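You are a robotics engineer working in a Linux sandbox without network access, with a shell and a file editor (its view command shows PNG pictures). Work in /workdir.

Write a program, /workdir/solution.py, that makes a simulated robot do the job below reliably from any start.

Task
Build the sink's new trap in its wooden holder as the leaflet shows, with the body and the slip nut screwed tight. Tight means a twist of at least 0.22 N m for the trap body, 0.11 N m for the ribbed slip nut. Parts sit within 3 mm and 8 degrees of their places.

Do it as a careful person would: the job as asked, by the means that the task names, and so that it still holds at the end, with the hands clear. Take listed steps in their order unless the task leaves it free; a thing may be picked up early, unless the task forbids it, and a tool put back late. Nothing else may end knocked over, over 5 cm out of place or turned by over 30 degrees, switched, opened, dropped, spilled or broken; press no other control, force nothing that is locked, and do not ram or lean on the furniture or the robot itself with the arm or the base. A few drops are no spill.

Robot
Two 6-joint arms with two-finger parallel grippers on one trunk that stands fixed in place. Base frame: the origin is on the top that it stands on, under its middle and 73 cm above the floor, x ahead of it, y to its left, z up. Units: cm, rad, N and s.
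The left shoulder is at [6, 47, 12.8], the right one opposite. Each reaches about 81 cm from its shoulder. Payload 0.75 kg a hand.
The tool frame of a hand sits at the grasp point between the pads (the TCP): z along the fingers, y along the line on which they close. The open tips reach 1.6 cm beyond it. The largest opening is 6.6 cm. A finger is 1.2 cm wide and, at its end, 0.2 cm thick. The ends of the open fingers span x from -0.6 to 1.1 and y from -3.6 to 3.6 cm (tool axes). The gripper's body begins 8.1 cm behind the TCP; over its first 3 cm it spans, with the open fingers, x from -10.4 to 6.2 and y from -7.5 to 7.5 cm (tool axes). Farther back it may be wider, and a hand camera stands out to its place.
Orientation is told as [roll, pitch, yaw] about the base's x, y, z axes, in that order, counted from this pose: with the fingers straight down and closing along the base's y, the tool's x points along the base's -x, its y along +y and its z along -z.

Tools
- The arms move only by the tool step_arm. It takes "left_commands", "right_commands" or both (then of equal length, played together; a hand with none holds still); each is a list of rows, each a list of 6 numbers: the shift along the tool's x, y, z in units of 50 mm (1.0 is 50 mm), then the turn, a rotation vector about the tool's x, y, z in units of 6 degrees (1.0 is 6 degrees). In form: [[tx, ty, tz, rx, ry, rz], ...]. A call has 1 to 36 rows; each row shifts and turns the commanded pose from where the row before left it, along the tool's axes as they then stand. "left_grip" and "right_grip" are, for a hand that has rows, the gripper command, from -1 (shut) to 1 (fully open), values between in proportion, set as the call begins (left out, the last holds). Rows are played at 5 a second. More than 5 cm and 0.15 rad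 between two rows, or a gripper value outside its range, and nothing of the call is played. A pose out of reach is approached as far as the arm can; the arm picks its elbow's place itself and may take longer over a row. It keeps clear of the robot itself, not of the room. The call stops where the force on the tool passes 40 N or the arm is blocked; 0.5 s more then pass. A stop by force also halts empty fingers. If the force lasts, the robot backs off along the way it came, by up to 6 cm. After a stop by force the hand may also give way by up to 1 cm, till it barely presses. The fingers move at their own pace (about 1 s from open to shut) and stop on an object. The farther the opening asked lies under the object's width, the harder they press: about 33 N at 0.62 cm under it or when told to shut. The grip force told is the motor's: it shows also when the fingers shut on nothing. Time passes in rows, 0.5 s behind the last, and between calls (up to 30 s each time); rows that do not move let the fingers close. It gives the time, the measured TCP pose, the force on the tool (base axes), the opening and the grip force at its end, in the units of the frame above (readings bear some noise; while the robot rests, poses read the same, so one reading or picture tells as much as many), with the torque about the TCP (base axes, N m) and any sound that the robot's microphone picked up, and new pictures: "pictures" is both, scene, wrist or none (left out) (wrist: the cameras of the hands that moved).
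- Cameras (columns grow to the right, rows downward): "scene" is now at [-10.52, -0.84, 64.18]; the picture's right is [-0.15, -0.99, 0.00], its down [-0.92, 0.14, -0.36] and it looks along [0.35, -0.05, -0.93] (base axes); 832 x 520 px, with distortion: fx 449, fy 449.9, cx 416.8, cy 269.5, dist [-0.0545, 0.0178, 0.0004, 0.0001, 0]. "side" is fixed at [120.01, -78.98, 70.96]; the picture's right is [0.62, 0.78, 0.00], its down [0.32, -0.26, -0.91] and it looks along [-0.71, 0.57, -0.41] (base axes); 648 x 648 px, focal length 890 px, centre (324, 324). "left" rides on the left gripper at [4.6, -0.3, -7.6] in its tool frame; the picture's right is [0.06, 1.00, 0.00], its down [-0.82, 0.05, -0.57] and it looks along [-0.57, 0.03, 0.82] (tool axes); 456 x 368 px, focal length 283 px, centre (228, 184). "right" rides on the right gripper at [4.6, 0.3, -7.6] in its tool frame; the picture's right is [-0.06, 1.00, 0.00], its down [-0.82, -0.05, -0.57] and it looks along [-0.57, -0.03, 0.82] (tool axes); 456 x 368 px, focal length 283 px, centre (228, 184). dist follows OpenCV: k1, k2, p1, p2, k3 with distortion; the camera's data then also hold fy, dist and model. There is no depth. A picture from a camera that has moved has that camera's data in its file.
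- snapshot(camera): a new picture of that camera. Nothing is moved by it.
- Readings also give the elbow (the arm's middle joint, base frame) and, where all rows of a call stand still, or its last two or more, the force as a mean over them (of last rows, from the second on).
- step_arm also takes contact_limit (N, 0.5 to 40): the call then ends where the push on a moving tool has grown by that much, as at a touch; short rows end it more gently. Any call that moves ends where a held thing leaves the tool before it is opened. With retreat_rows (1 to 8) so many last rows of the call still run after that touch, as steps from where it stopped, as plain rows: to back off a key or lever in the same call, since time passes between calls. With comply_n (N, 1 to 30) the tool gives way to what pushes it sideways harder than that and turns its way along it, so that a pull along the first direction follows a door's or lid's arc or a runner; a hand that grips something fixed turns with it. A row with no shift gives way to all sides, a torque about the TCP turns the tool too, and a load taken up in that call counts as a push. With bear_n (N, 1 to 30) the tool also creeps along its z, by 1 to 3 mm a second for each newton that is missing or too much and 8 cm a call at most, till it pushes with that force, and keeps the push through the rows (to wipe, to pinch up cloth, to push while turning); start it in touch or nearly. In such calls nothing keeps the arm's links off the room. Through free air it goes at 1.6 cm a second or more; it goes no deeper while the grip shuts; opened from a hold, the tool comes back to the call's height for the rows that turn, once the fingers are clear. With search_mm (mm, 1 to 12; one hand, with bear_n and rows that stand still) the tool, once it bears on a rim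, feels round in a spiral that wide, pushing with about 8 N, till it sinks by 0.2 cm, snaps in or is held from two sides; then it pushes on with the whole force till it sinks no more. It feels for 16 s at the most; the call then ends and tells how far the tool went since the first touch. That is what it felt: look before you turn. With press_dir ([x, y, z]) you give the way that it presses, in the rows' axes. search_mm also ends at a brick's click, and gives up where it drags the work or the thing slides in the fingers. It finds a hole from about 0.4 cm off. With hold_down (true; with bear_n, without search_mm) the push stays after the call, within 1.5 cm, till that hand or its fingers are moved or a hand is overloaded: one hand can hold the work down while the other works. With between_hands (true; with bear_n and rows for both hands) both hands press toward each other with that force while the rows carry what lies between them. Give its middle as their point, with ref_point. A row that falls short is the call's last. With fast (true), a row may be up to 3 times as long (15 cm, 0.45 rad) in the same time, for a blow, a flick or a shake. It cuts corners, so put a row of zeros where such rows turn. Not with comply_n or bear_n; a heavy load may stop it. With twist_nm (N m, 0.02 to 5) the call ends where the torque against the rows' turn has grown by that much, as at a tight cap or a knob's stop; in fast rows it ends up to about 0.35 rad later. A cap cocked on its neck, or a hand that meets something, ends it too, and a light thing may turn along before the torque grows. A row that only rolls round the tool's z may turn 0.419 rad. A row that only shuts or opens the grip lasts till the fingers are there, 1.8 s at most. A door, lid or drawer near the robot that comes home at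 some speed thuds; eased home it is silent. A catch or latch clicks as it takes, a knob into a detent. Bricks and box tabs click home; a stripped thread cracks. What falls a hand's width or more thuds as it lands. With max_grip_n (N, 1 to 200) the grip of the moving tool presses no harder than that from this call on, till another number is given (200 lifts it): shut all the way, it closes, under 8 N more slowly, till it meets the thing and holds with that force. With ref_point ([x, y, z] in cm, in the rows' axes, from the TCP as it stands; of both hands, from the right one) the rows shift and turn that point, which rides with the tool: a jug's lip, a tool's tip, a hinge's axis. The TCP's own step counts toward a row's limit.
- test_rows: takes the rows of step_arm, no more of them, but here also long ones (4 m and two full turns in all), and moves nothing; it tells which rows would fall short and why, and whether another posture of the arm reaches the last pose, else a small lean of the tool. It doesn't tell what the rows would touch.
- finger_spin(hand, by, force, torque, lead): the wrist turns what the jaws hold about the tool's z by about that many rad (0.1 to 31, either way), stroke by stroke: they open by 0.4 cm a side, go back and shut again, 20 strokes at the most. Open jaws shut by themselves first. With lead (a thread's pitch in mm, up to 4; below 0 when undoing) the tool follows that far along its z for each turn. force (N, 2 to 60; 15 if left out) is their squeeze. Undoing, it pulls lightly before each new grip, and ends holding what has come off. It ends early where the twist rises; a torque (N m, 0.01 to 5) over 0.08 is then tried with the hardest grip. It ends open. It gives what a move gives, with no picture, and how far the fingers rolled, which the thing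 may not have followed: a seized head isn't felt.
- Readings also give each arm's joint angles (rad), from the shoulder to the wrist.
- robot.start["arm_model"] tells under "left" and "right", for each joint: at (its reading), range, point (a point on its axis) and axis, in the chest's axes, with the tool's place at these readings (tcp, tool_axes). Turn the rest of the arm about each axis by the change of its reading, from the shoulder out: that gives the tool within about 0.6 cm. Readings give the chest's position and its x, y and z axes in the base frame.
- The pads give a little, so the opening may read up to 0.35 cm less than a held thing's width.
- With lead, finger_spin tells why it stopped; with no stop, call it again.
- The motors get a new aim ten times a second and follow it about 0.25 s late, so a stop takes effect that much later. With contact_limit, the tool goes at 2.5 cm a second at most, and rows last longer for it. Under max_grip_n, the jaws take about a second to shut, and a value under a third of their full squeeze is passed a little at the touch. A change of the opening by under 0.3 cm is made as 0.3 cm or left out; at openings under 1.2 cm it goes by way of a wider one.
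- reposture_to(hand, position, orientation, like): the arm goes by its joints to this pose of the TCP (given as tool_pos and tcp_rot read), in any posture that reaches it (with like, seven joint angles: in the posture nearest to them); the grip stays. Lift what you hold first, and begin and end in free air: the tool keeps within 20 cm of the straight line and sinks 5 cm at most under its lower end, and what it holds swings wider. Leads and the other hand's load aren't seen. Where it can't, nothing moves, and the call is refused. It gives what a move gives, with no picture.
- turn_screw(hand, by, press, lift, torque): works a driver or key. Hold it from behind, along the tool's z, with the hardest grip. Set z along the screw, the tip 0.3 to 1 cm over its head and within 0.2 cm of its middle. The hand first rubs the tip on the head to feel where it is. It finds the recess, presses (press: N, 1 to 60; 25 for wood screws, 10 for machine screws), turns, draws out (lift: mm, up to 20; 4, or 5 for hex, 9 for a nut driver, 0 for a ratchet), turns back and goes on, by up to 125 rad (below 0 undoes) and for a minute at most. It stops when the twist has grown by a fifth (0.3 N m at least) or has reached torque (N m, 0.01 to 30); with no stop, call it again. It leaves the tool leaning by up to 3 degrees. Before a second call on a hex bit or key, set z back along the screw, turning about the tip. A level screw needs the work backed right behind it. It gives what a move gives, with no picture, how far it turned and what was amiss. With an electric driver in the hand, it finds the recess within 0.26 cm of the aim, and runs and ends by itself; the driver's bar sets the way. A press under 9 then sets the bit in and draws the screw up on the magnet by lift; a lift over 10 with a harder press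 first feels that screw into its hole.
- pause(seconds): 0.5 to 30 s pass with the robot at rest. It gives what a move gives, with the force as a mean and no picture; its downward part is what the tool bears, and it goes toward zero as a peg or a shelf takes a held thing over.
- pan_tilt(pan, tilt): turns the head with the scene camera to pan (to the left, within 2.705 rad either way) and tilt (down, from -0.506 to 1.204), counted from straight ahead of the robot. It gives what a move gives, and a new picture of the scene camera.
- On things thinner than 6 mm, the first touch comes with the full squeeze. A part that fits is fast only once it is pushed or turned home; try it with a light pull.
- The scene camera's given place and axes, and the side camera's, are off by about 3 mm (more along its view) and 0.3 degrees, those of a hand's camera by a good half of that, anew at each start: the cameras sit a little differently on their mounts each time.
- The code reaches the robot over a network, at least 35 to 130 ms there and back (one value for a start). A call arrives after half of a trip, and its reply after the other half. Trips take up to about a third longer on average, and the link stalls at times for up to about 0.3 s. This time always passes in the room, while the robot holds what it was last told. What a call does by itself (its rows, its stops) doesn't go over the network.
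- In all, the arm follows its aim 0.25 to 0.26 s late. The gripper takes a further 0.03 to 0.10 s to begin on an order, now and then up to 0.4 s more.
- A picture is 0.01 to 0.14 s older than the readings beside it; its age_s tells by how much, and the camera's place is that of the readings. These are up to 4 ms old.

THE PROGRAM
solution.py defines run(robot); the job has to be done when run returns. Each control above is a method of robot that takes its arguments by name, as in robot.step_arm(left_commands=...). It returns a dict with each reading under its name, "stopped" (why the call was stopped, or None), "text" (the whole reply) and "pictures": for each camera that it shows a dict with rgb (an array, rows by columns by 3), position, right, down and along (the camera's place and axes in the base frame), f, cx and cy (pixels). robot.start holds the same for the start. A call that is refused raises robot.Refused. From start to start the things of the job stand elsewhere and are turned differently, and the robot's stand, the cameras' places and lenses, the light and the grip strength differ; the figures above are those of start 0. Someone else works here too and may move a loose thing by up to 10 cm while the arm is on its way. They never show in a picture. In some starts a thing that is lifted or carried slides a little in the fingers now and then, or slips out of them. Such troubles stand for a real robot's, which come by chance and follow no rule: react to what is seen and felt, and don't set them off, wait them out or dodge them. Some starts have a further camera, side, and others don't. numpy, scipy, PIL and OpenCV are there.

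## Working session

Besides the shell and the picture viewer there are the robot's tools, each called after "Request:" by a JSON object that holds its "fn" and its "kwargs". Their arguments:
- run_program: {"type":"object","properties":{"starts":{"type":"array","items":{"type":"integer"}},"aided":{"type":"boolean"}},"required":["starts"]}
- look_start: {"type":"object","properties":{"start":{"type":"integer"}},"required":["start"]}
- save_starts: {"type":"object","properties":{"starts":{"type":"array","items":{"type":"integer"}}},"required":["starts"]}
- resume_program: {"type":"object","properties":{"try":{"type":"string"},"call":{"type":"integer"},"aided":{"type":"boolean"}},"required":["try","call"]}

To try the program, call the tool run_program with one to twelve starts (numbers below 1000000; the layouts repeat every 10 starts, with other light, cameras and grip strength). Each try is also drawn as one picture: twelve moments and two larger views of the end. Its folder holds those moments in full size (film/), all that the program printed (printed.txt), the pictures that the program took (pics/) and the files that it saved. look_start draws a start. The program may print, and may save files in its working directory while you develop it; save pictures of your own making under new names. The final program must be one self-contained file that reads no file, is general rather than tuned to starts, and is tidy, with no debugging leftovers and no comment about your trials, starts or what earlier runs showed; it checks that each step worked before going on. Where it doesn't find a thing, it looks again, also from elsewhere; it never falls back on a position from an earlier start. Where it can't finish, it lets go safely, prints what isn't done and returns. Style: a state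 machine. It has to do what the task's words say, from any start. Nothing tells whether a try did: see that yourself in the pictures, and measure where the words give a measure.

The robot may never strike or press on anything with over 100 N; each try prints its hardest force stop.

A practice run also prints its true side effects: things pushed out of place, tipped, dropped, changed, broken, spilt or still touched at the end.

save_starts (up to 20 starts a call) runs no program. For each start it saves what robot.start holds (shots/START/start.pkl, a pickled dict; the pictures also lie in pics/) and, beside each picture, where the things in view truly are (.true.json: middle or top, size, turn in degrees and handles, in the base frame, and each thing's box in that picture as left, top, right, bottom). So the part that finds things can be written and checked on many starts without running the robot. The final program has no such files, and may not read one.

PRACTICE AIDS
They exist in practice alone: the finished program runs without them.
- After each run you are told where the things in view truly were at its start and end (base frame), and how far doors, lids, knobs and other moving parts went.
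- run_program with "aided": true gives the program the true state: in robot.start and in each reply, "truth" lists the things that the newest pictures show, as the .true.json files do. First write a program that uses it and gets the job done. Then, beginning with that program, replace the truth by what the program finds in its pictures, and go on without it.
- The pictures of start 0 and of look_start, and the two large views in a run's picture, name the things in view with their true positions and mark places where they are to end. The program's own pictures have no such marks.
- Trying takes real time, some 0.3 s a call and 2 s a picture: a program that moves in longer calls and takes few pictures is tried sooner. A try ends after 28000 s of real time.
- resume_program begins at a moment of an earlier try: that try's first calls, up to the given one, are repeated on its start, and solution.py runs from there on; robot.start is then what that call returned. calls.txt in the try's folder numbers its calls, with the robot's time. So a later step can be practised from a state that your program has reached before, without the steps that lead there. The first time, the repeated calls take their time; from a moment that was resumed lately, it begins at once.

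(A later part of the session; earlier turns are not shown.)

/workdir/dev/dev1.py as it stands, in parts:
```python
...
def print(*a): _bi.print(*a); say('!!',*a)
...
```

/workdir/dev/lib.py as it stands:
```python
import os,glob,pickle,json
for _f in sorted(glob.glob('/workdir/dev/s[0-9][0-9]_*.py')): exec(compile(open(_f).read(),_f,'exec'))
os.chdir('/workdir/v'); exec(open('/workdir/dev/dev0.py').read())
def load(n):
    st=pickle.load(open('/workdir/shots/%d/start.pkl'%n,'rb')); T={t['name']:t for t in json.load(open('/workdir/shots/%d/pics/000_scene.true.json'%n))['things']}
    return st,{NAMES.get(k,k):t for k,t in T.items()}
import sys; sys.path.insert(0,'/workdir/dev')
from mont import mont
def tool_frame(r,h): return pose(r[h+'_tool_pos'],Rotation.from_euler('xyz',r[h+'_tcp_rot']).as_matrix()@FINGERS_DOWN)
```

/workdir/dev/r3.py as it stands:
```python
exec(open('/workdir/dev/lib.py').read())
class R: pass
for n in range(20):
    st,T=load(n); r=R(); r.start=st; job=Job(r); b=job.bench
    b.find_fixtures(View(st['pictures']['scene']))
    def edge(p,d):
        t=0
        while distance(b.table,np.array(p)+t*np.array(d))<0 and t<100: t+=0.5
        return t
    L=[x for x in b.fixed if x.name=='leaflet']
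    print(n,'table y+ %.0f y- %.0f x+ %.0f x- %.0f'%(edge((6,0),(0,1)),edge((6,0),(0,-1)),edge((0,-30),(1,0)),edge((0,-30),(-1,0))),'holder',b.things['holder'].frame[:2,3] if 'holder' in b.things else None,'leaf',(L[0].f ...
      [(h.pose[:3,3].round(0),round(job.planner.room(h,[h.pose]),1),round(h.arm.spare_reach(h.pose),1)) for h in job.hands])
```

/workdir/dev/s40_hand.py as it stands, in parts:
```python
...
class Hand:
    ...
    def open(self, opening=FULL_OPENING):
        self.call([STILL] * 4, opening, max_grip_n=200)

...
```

```bash
cd /workdir/dev && python3 r3.py 2>&1 | cut -c1-260; ls /workdir/runs | tail -5; ls /workdir/shots/2/pics; python3 -c "
import json
d=json.load(open('/workdir/shots/2/pics/000_scene.true.json'))
print(d.keys())
for t in d['things']: print({k:t[k] for k in t if k in ('name','centre','size','yaw')})
import pickle
s=pickle.load(open('/workdir/shots/2/start.pkl','rb'))
print(s['arm_model']['right']); print(s['text'])
"
```

```text
0 table y+ 50 y- 70 x+ 34 x- 25 holder [ 9.02 -9.91] leaf (array([-11.5,  -7. ]), 177) None [(array([32., 14., 21.]), np.float64(4.0), 9.4), (array([ 33., -11.,  26.]), np.float64(4.0), 4.8)]
1 table y+ 70 y- 47 x+ 60 x- 5 holder [16.05  4.86] leaf (array([28. , 13.5]), 0) [37.6, 14.2, 13.3] [(array([32., 15., 21.]), np.float64(1.9), 9.8), (array([ 31., -16.,  21.]), np.float64(4.0), 11.2)]
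2 table y+ 74 y- 49 x+ 56 x- 14 holder [11.36  9.87] leaf (array([31.5, 12.5]), 3) [40.7, 12.9, 13.3] [(array([40., 47., 23.]), np.float64(4.0), 15.0), (array([ 40., -34.,  24.]), np.float64(4.0), 12.4)]
3 table y+ 70 y- 52 x+ 61 x- 9 holder [16.06  5.06] leaf (array([40. ,  9.5]), 0) [49.5, 8.7, 13.3] [(array([36., 21., 21.]), np.float64(4.0), 11.1), (array([34., -9., 21.]), np.float64(4.0), 5.5)]
4 table y+ 54 y- 65 x+ 56 x- 14 holder [10.68 -0.05] leaf (array([30. , -3.5]), 0) [39.4, -2.7, 13.3] [(array([40., 47., 29.]), np.float64(4.0), 10.6), (array([ 30., -35.,  30.]), np.float64(4.0), 14.2)]
5 table y+ 70 y- 51 x+ 60 x- 9 holder [15.75  5.18] leaf (array([29., 13.]), 0) [39.1, 13.1, 13.3] [(array([31., 17., 28.]), np.float64(4.0), 7.6), (array([ 34., -10.,  24.]), np.float64(4.0), 4.7)]
6 table y+ 74 y- 48 x+ 34 x- 19 holder [9.24 9.87] leaf (array([-10.5,   8.5]), 177) None [(array([27., 38., 33.]), np.float64(4.0), 14.5), (array([29.,  1., 21.]), -1.0, 0.0)]
7 table y+ 54 y- 70 x+ 38 x- 30 holder [13.51 -4.96] leaf (array([-8.5,  3.5]), -174) None [(array([33., 13., 21.]), np.float64(4.0), 8.6), (array([ 36., -20.,  21.]), np.float64(4.0), 10.7)]
8 table y+ 50 y- 70 x+ 60 x- 10 holder [15.36 -5.48] leaf (array([38.5,  0.5]), 3) None [(array([40., 47., 27.]), np.float64(4.0), 12.6), (array([ 40., -45.,  27.]), np.float64(4.0), 11.9)]
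9 table y+ 52 y- 70 x+ 39 x- 28 holder [14.37 -5.19] leaf (array([ -7., -10.]), -177) None [(array([34., 10., 24.]), np.float64(4.0), 4.1), (array([ 31., -17.,  25.]), np.float64(4.0), 9.8)]
10 table y+ 52 y- 66 x+ 34 x- 22 holder [  8.91 -10.1 ] leaf (array([-12.,  -9.]), 177) None [(array([37., 20., 21.]), np.float64(4.0), 10.0), (array([ 32., -15.,  21.]), np.float64(4.0), 10.4)]
11 table y+ 70 y- 51 x+ 61 x- 8 holder [16.16  5.21] leaf (array([28.5, 14. ]), 0) [37.6, 14.2, 13.3] [(array([33., 13., 26.]), np.float64(4.0), 5.9), (array([ 32., -14.,  21.]), np.float64(2.7), 9.0)]
12 table y+ 74 y- 49 x+ 56 x- 12 holder [11.36 10.05] leaf (array([31.5, 13. ]), 3) [40.7, 12.9, 13.3] [(array([29., -1., 21.]), -1.0, 0.3), (array([ 33., -26.,  21.]), np.float64(4.0), 15.9)]
13 table y+ 70 y- 52 x+ 61 x- 8 holder [16.1  4.6] leaf (array([40.,  9.]), 0) [49.5, 8.7, 13.3] [(array([34., 24., 21.]), np.float64(4.0), 14.4), (array([35., -7., 21.]), np.float64(4.0), 3.3)]
14 table y+ 64 y- 57 x+ 56 x- 14 holder [10.79  0.11] leaf (array([30., -2.]), 0) None [(array([40., 47., 25.]), np.float64(4.0), 13.6), (array([ 32., -45.,  26.]), np.float64(4.0), 18.5)]
15 table y+ 71 y- 49 x+ 62 x- 9 holder [16.21  5.38] leaf (array([30., 13.]), 0) [39.1, 13.1, 13.3] [(array([38., 18., 21.]), np.float64(1.9), 8.6), (array([ 32., -15.,  21.]), np.float64(3.1), 10.2)]
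16 table y+ 75 y- 51 x+ 34 x- 22 holder [ 9.03 10.15] leaf (array([-10.5,  10. ]), 177) None [(array([32., 35., 28.]), np.float64(4.0), 14.5), (array([ 39., -47.,  20.]), np.float64(4.0), 17.1)]
17 table y+ 60 y- 69 x+ 39 x- 26 holder [14.39 -4.71] leaf (array([-7.5,  3.5]), -174) None [(array([32., 14., 21.]), np.float64(4.0), 9.6), (array([ 30., -19.,  25.]), np.float64(4.0), 11.3)]
18 table y+ 46 y- 70 x+ 62 x- 10 holder [16.01 -5.22] leaf (array([39.5,  0.5]), 3) None [(array([40., 47., 25.]), np.float64(4.0), 13.6), (array([ 36., -44.,  26.]), np.float64(4.0), 15.3)]
19 table y+ 38 y- 69 x+ 39 x- 22 holder [14.19 -4.41] leaf (array([ -7.5, -10. ]), -177) None [(array([38., 17., 21.]), np.float64(4.0), 8.3), (array([ 33., -13.,  21.]), np.float64(4.0), 8.6)]
036_start4
037_start1
037_start2
038_start2
038_start6
000_left.json
000_left.png
000_left.true.json
000_right.json
000_right.png
000_right.true.json
000_scene.json
000_scene.png
000_scene.true.json
000_side.json
000_side.png
000_side.true.json
dict_keys(['time_s', 'things'])
{'name': 'trap cup', 'centre': [21.5, 21.4, 3.0], 'size': [5.8, 5.8, 6.0], 'yaw': -66.0}
{'name': 'black seal', 'centre': [20.1, 33.6, 1.4], 'size': [5.7, 5.7, 0.4], 'yaw': -100.0}
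{'name': 'inlet pipe', 'centre': [23.1, -7.6, 3.8], 'size': [3.1, 3.1, 7.5], 'yaw': -167.0}
{'name': 'red washer', 'centre': [2.8, 22.1, 0.4], 'size': [4.0, 4.0, 0.8], 'yaw': 19.0}
{'name': 'steel waste fitting', 'centre': [15.6, -29.1, 2.0], 'size': [5.6, 5.6, 3.9], 'yaw': -6.0}
{'name': 'trap body', 'centre': [4.4, 30.7, 3.4], 'size': [8.2, 5.7, 6.8], 'yaw': -10.0}
{'name': 'ribbed slip nut', 'centre': [4.5, -22.9, 1.2], 'size': [5.1, 5.1, 2.4], 'yaw': 102.0}
{'name': 'seal rest', 'centre': [20.1, 33.6, 0.6], 'size': [2.8, 8.5, 1.2], 'yaw': -100.0}
{'name': 'trap leaflet', 'centre': [40.7, 12.9, 13.3], 'size': [42.0, 19.3, 26.5], 'yaw': -86.0}
{'at': [0.37856, 0.0274, 0.0, 1.49575, 0.0, 1.64043, 0.37385], 'range': [[-3.05433, 3.05433], [-1.81514, 1.22173], [0.0, 0.0], [0.03491, 3.10669], [-3.05433, 3.05433], [-1.8326, 2.19911], [-3.05433, 3.05433]], 'point': [[6.0, -47.0, -4.8], [6.0, -47.0, 0.0], [6.0, -47.0, 0.0], [12.3, -44.5, 29.83], [30.86, -37.11, 30.78], [40.14, -33.42, 31.26], [39.93, -33.51, 20.79]], 'axis': [[0.0, 0.0, 1.0], [-0.3695, 0.9292, 0.0], [0.0, 0.0, 0.0], [-0.3695, 0.9292, 0.0], [0.9282, 0.3691, 0.0477], [-0.3695, 0.9292, 0.0], [-0.0204, -0.0081, -0.9998]], 'slides': [False, False, False, False, False, False, False], 'tcp': [39.74, -33.58, 11.29], 'tool_axes': [[-0.9998, -0.0038, 0.0196], [-0.004, 1.0, -0.008], [-0.0196, -0.0081, -0.9998]]}
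time: 0.0
left_tool_pos: [39.51, 47.12, 23.39]
left_tcp_rot: [-0.002, 0.019, 0.0]
left_wrist_force: [-1.1, 0.3, 0.2]
left_ft_torque: [0.03, -0.04, -0.04]
left_width: 6.6
left_grasp_force: 0.2
left_joint angles: [-0.005, -0.068, 0.0, 1.632, 0.002, 1.597, -0.007]
left_elbow: [9.9, 47.01, 43.09]
right_tool_pos: [39.73, -33.6, 24.1]
right_tcp_rot: [-0.008, 0.019, 0.004]
right_wrist_force: [-0.8, 0.6, -0.2]
right_ft_torque: [-0.03, -0.01, -0.03]
right_width: 6.6
right_grasp_force: 0.0
right_joint angles: [0.379, 0.028, 0.0, 1.496, 0.0, 1.641, 0.374]
right_elbow: [12.31, -44.5, 42.6]
chest position: [0.0, 0.0, 12.81]
chest axes: [[1.0, -0.0002, 0.0], [0.0002, 1.0, 0.0], [0.0, 0.0, 1.0]]
head pan, tilt: [0.113, 1.176]
```

```bash
cd /workdir/runs; ls 038*/ | head -30; grep -n "STOP\|!!" 038*/log.txt | head; tail -30 038*/log.txt | cut -c1-220
```

```text
038_start2/:
calls.txt
ck0.pkl
ck114.pkl
ck124.pkl
ck126.pkl
ck135.pkl
ck139.pkl
ck14.pkl
ck148.pkl
ck152.pkl
ck161.pkl
ck168.pkl
ck171.pkl
ck172.pkl
ck189.pkl
ck208.pkl
ck211.pkl
ck212.pkl
ck228.pkl
ck252.pkl
ck255.pkl
ck267.pkl
ck282.pkl
ck3.pkl
ck308.pkl
ck324.pkl
ck328.pkl
ck33.pkl
ck337.pkl
038_start2/log.txt:123:      STOP 165 stopped in row 10 (left hand): the torque grew by the amount asked; the commanded pose is now the measured one
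038_start2/log.txt:128:!! body: twist 0.49 N m
038_start2/log.txt:261:      STOP 378 stopped in row 3 (left hand): the torque grew by the amount asked; the commanded pose is now the measured one
038_start2/log.txt:266:!! nut: twist 0.40 N m
038_start2/log.txt:275:      STOP 388 stopped in row 7 (right hand): the arm was blocked (upper arm on something outside); the commanded pose is now the measured one
038_start2/log.txt:277:!! setback while at pick (fitting): stopped in row 7 (right hand): the arm was blocked (upper arm on something outside); the commanded pose is now the measured one
038_start2/log.txt:284:      STOP 392 stopped in row 3 (right hand): the arm was blocked (upper arm on something outside); the commanded pose is now the measured one
038_start2/log.txt:286:!! setback while at pick (fitting): stopped in row 3 (right hand): the arm was blocked (upper arm on something outside); the commanded pose is now the measured one
038_start2/log.txt:293:      STOP 396 stopped in row 4 (right hand): the arm was blocked (upper arm on something outside); the commanded pose is now the measured one
038_start2/log.txt:295:!! setback while at pick (fitting): stopped in row 4 (right hand): the arm was blocked (upper arm on something outside); the commanded pose is now the measured onetail: option used in invalid context -- 3
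```

```bash
cd /workdir/runs; sed -n 268,310p 038_start2/log.txt | cut -c1-200; grep -n "^38[5-9]\|^39[0-6]" 038_start2/calls.txt | cut -c1-200; python3 - <<'E'
import pickle,numpy as np
np.set_printoptions(suppress=True,precision=2,linewidth=200)
J=pickle.load(open('/workdir/runs/038_start2/joints.pkl','rb'))
for j in J:
    if j['n']>=384: print(j['n'],j['side'],j['joints'],j['reading'][:3,3],bool(j['stopped']))
E
```

```text
      move l reach 37 z 23 roll 2.2 sag [ 0.3  0.3 -6.3] [0.  1.  0.2] miss [ 0.1 -1.2  3.1]
      rise 9.0 reach 38: [ 1.2 -0.1 93.1] [-0.2  0.1 -0.1]
   look 60 l holder 0.87/104 rest 0.97/60 cup 1.00/13 seal 0.85/34 body 0.67/91 pipe 0.78/93 nut 0.73/129 | d 0.1mm 0.1deg 0.2s
== fitting choose call 384 t 627 real 775 cpu 30 left est [ 0.04 -0.   11.16] 0.2deg true [11.0, 10.0] z11.2 yaw 90.0 tilt 0
      move l reach 21 z 26 roll -0.0 sag [-1.4 -1.5 -1.3] [-0.7 -0.1  0.6] miss [-2.2  0.6 -2.7]
      grip right lean 0.50 roll -1.0 0.0s
== fitting pick call 386 t 633 real 780 cpu 31 right est [ 15.76 -29.31  -0.  ] 0.0deg true [15.6, -29.1] z0.0 yaw -6.0 tilt 0
      STOP 388 stopped in row 7 (right hand): the arm was blocked (upper arm on something outside); the commanded pose is now the measured one
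      move r reach 20 z 18 roll -0.5 sag [0. 0. 0.] [0. 0. 0.] miss [ 43.2 -38.5  71.9]
!! setback while at pick (fitting): stopped in row 7 (right hand): the arm was blocked (upper arm on something outside); the commanded pose is now the measured one
== fitting recover call 388 t 637 real 783 cpu 31 right est [ 15.76 -29.31  -0.  ] 0.0deg true [15.6, -29.1] z0.0 yaw -6.0 tilt 0
      move r reach 20 z 20 roll -0.6 sag [-0.9 -0.4  0.6] [-0.1  0.1 -0.2] miss [-0.5  1.6  2.7]
      rise 1.5 reach 20: [ 0.8  1.5 17.7] [ 0.8  0.1 -0.1]
== fitting choose call 389 t 638 real 784 cpu 31 right est [ 0.04 -0.   11.16] 0.2deg true [11.0, 10.0] z11.2 yaw 90.0 tilt 0
      grip right lean 0.50 roll -1.0 0.0s
== fitting pick call 390 t 638 real 784 cpu 31 right est [ 15.76 -29.31  -0.  ] 0.0deg true [15.6, -29.1] z0.0 yaw -6.0 tilt 0
      STOP 392 stopped in row 3 (right hand): the arm was blocked (upper arm on something outside); the commanded pose is now the measured one
      move r reach 20 z 18 roll -0.6 sag [0. 0. 0.] [0. 0. 0.] miss [ 47.5 -40.4  75.5]
!! setback while at pick (fitting): stopped in row 3 (right hand): the arm was blocked (upper arm on something outside); the commanded pose is now the measured one
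== fitting recover call 392 t 641 real 786 cpu 31 right est [ 15.76 -29.31  -0.  ] 0.0deg true [15.6, -29.1] z0.0 yaw -6.0 tilt 0
      move r reach 20 z 20 roll -0.6 sag [-1.1  1.3 -1. ] [0.1 0.4 0.1] miss [-1.6  1.5 -0.9]
      rise 1.5 reach 20: [-0.1  2.2 14.1] [0.4 0.4 0.3]
== fitting choose call 393 t 642 real 787 cpu 31 right est [ 0.04 -0.   11.16] 0.2deg true [11.0, 10.0] z11.2 yaw 90.0 tilt 0
      grip right lean 0.50 roll -1.0 0.0s
== fitting pick call 394 t 642 real 788 cpu 31 right est [ 15.76 -29.31  -0.  ] 0.0deg true [15.6, -29.1] z0.0 yaw -6.0 tilt 0
      STOP 396 stopped in row 4 (right hand): the arm was blocked (upper arm on something outside); the commanded pose is now the measured one
      move r reach 20 z 18 roll -0.7 sag [0. 0. 0.] [0. 0. 0.] miss [ 51.  -43.2  72.2]
!! setback while at pick (fitting): stopped in row 4 (right hand): the arm was blocked (upper arm on something outside); the commanded pose is now the measured one
== fitting recover call 396 t 645 real 790 cpu 31 right est [ 15.76 -29.31  -0.  ] 0.0deg true [15.6, -29.1] z0.0 yaw -6.0 tilt 0
      move r reach 20 z 20 roll -0.7 sag [-0.7  0.1 -0.8] [-0.2  0.3 -0.1] miss [ 0.6  0.  -0.1]
      rise 1.5 reach 20: [ 0.5 -0.4 14.9] [-0.1 -0.  -0.1]
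== fitting choose call 397 t 646 real 791 cpu 31 right est [ 0.04 -0.   11.16] 0.2deg true [11.0, 10.0] z11.2 yaw 90.0 tilt 0
      grip right lean 0.50 roll -1.0 0.0s
== fitting pick call 398 t 646 real 792 cpu 31 right est [ 15.76 -29.31  -0.  ] 0.0deg true [15.6, -29.1] z0.0 yaw -6.0 tilt 0
      STOP 400 stopped in row 3 (right hand): the arm was blocked (upper arm on something outside); the commanded pose is now the measured one
      move r reach 20 z 18 roll -0.7 sag [0. 0. 0.] [0. 0. 0.] miss [ 55.1 -49.4  72.9]
!! setback while at pick (fitting): stopped in row 3 (right hand): the arm was blocked (upper arm on something outside); the commanded pose is now the measured one
== fitting recover call 400 t 649 real 795 cpu 31 right est [ 15.76 -29.31  -0.  ] 0.0deg true [15.6, -29.1] z0.0 yaw -6.0 tilt 0
      move r reach 20 z 20 roll -0.7 sag [0.9 1.5 0.7] [0.4 0.3 0. ] miss [0.3 2.1 1.3]
      rise 1.5 reach 20: [ 1.6  1.4 16.3] [0.6 0.1 0.1]
== fitting choose call 401 t 650 real 796 cpu 31 right est [ 0.04 -0.   11.16] 0.2deg true [11.0, 10.0] z11.2 yaw 90.0 tilt 0
      grip right lean 0.50 roll -1.0 0.0s
== fitting pick call 402 t 650 real 796 cpu 31 right est [ 15.76 -29.31  -0.  ] 0.0deg true [15.6, -29.1] z0.0 yaw -6.0 tilt 0
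385:385 633.0 s step_arm
386:386 633.1 s test_rows
387:387 634.6 s step_arm
388:388 636.7 s step_arm
389:389 638.0 s step_arm
390:390 638.2 s test_rows
391:391 639.6 s step_arm
392:392 640.9 s step_arm
393:393 642.1 s step_arm
394:394 642.3 s test_rows
395:395 643.8 s step_arm
396:396 645.0 s step_arm
385 left [ 0.56 -0.49  1.94 -0.03  1.71  0.04] [23.69 36.74 25.68] False
387 right [ 0.55 -0.51  1.94  0.06  1.66 -0.04] [ 23.51 -34.95  26.17] False
388 right [ 0.97 -0.68  2.33 -0.13  1.29  0.69] [ 19.16 -32.26  18.08] True
389 right [ 0.96 -0.68  2.27 -0.11  1.35  0.67] [ 19.12 -32.09  19.86] False
391 right [ 0.96 -0.68  2.27 -0.11  1.35  0.67] [ 19.13 -32.08  19.89] False
392 right [ 0.98 -0.68  2.32 -0.17  1.3   0.81] [ 19.58 -32.46  18.41] True
393 right [ 0.98 -0.68  2.27 -0.15  1.35  0.79] [ 19.42 -32.3   19.83] False
395 right [ 0.98 -0.68  2.27 -0.15  1.35  0.79] [ 19.43 -32.29  19.87] False
396 right [ 1.   -0.67  2.33 -0.21  1.3   0.94] [ 19.91 -32.74  18.04] True
397 right [ 1.   -0.67  2.28 -0.21  1.35  0.93] [ 19.97 -32.73  19.53] False
399 right [ 1.   -0.67  2.28 -0.21  1.35  0.93] [ 19.98 -32.72  19.57] False
400 right [ 1.01 -0.67  2.33 -0.25  1.32  1.03] [ 20.31 -33.37  18.07] True
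401 right [ 1.   -0.67  2.28 -0.24  1.36  1.01] [ 20.35 -33.15  19.71] False
403 right [ 1.   -0.67  2.28 -0.24  1.36  1.01] [ 20.36 -33.13  19.75] False
404 right [ 1.02 -0.66  2.33 -0.28  1.33  1.1 ] [ 20.47 -33.41  18.32] True
```

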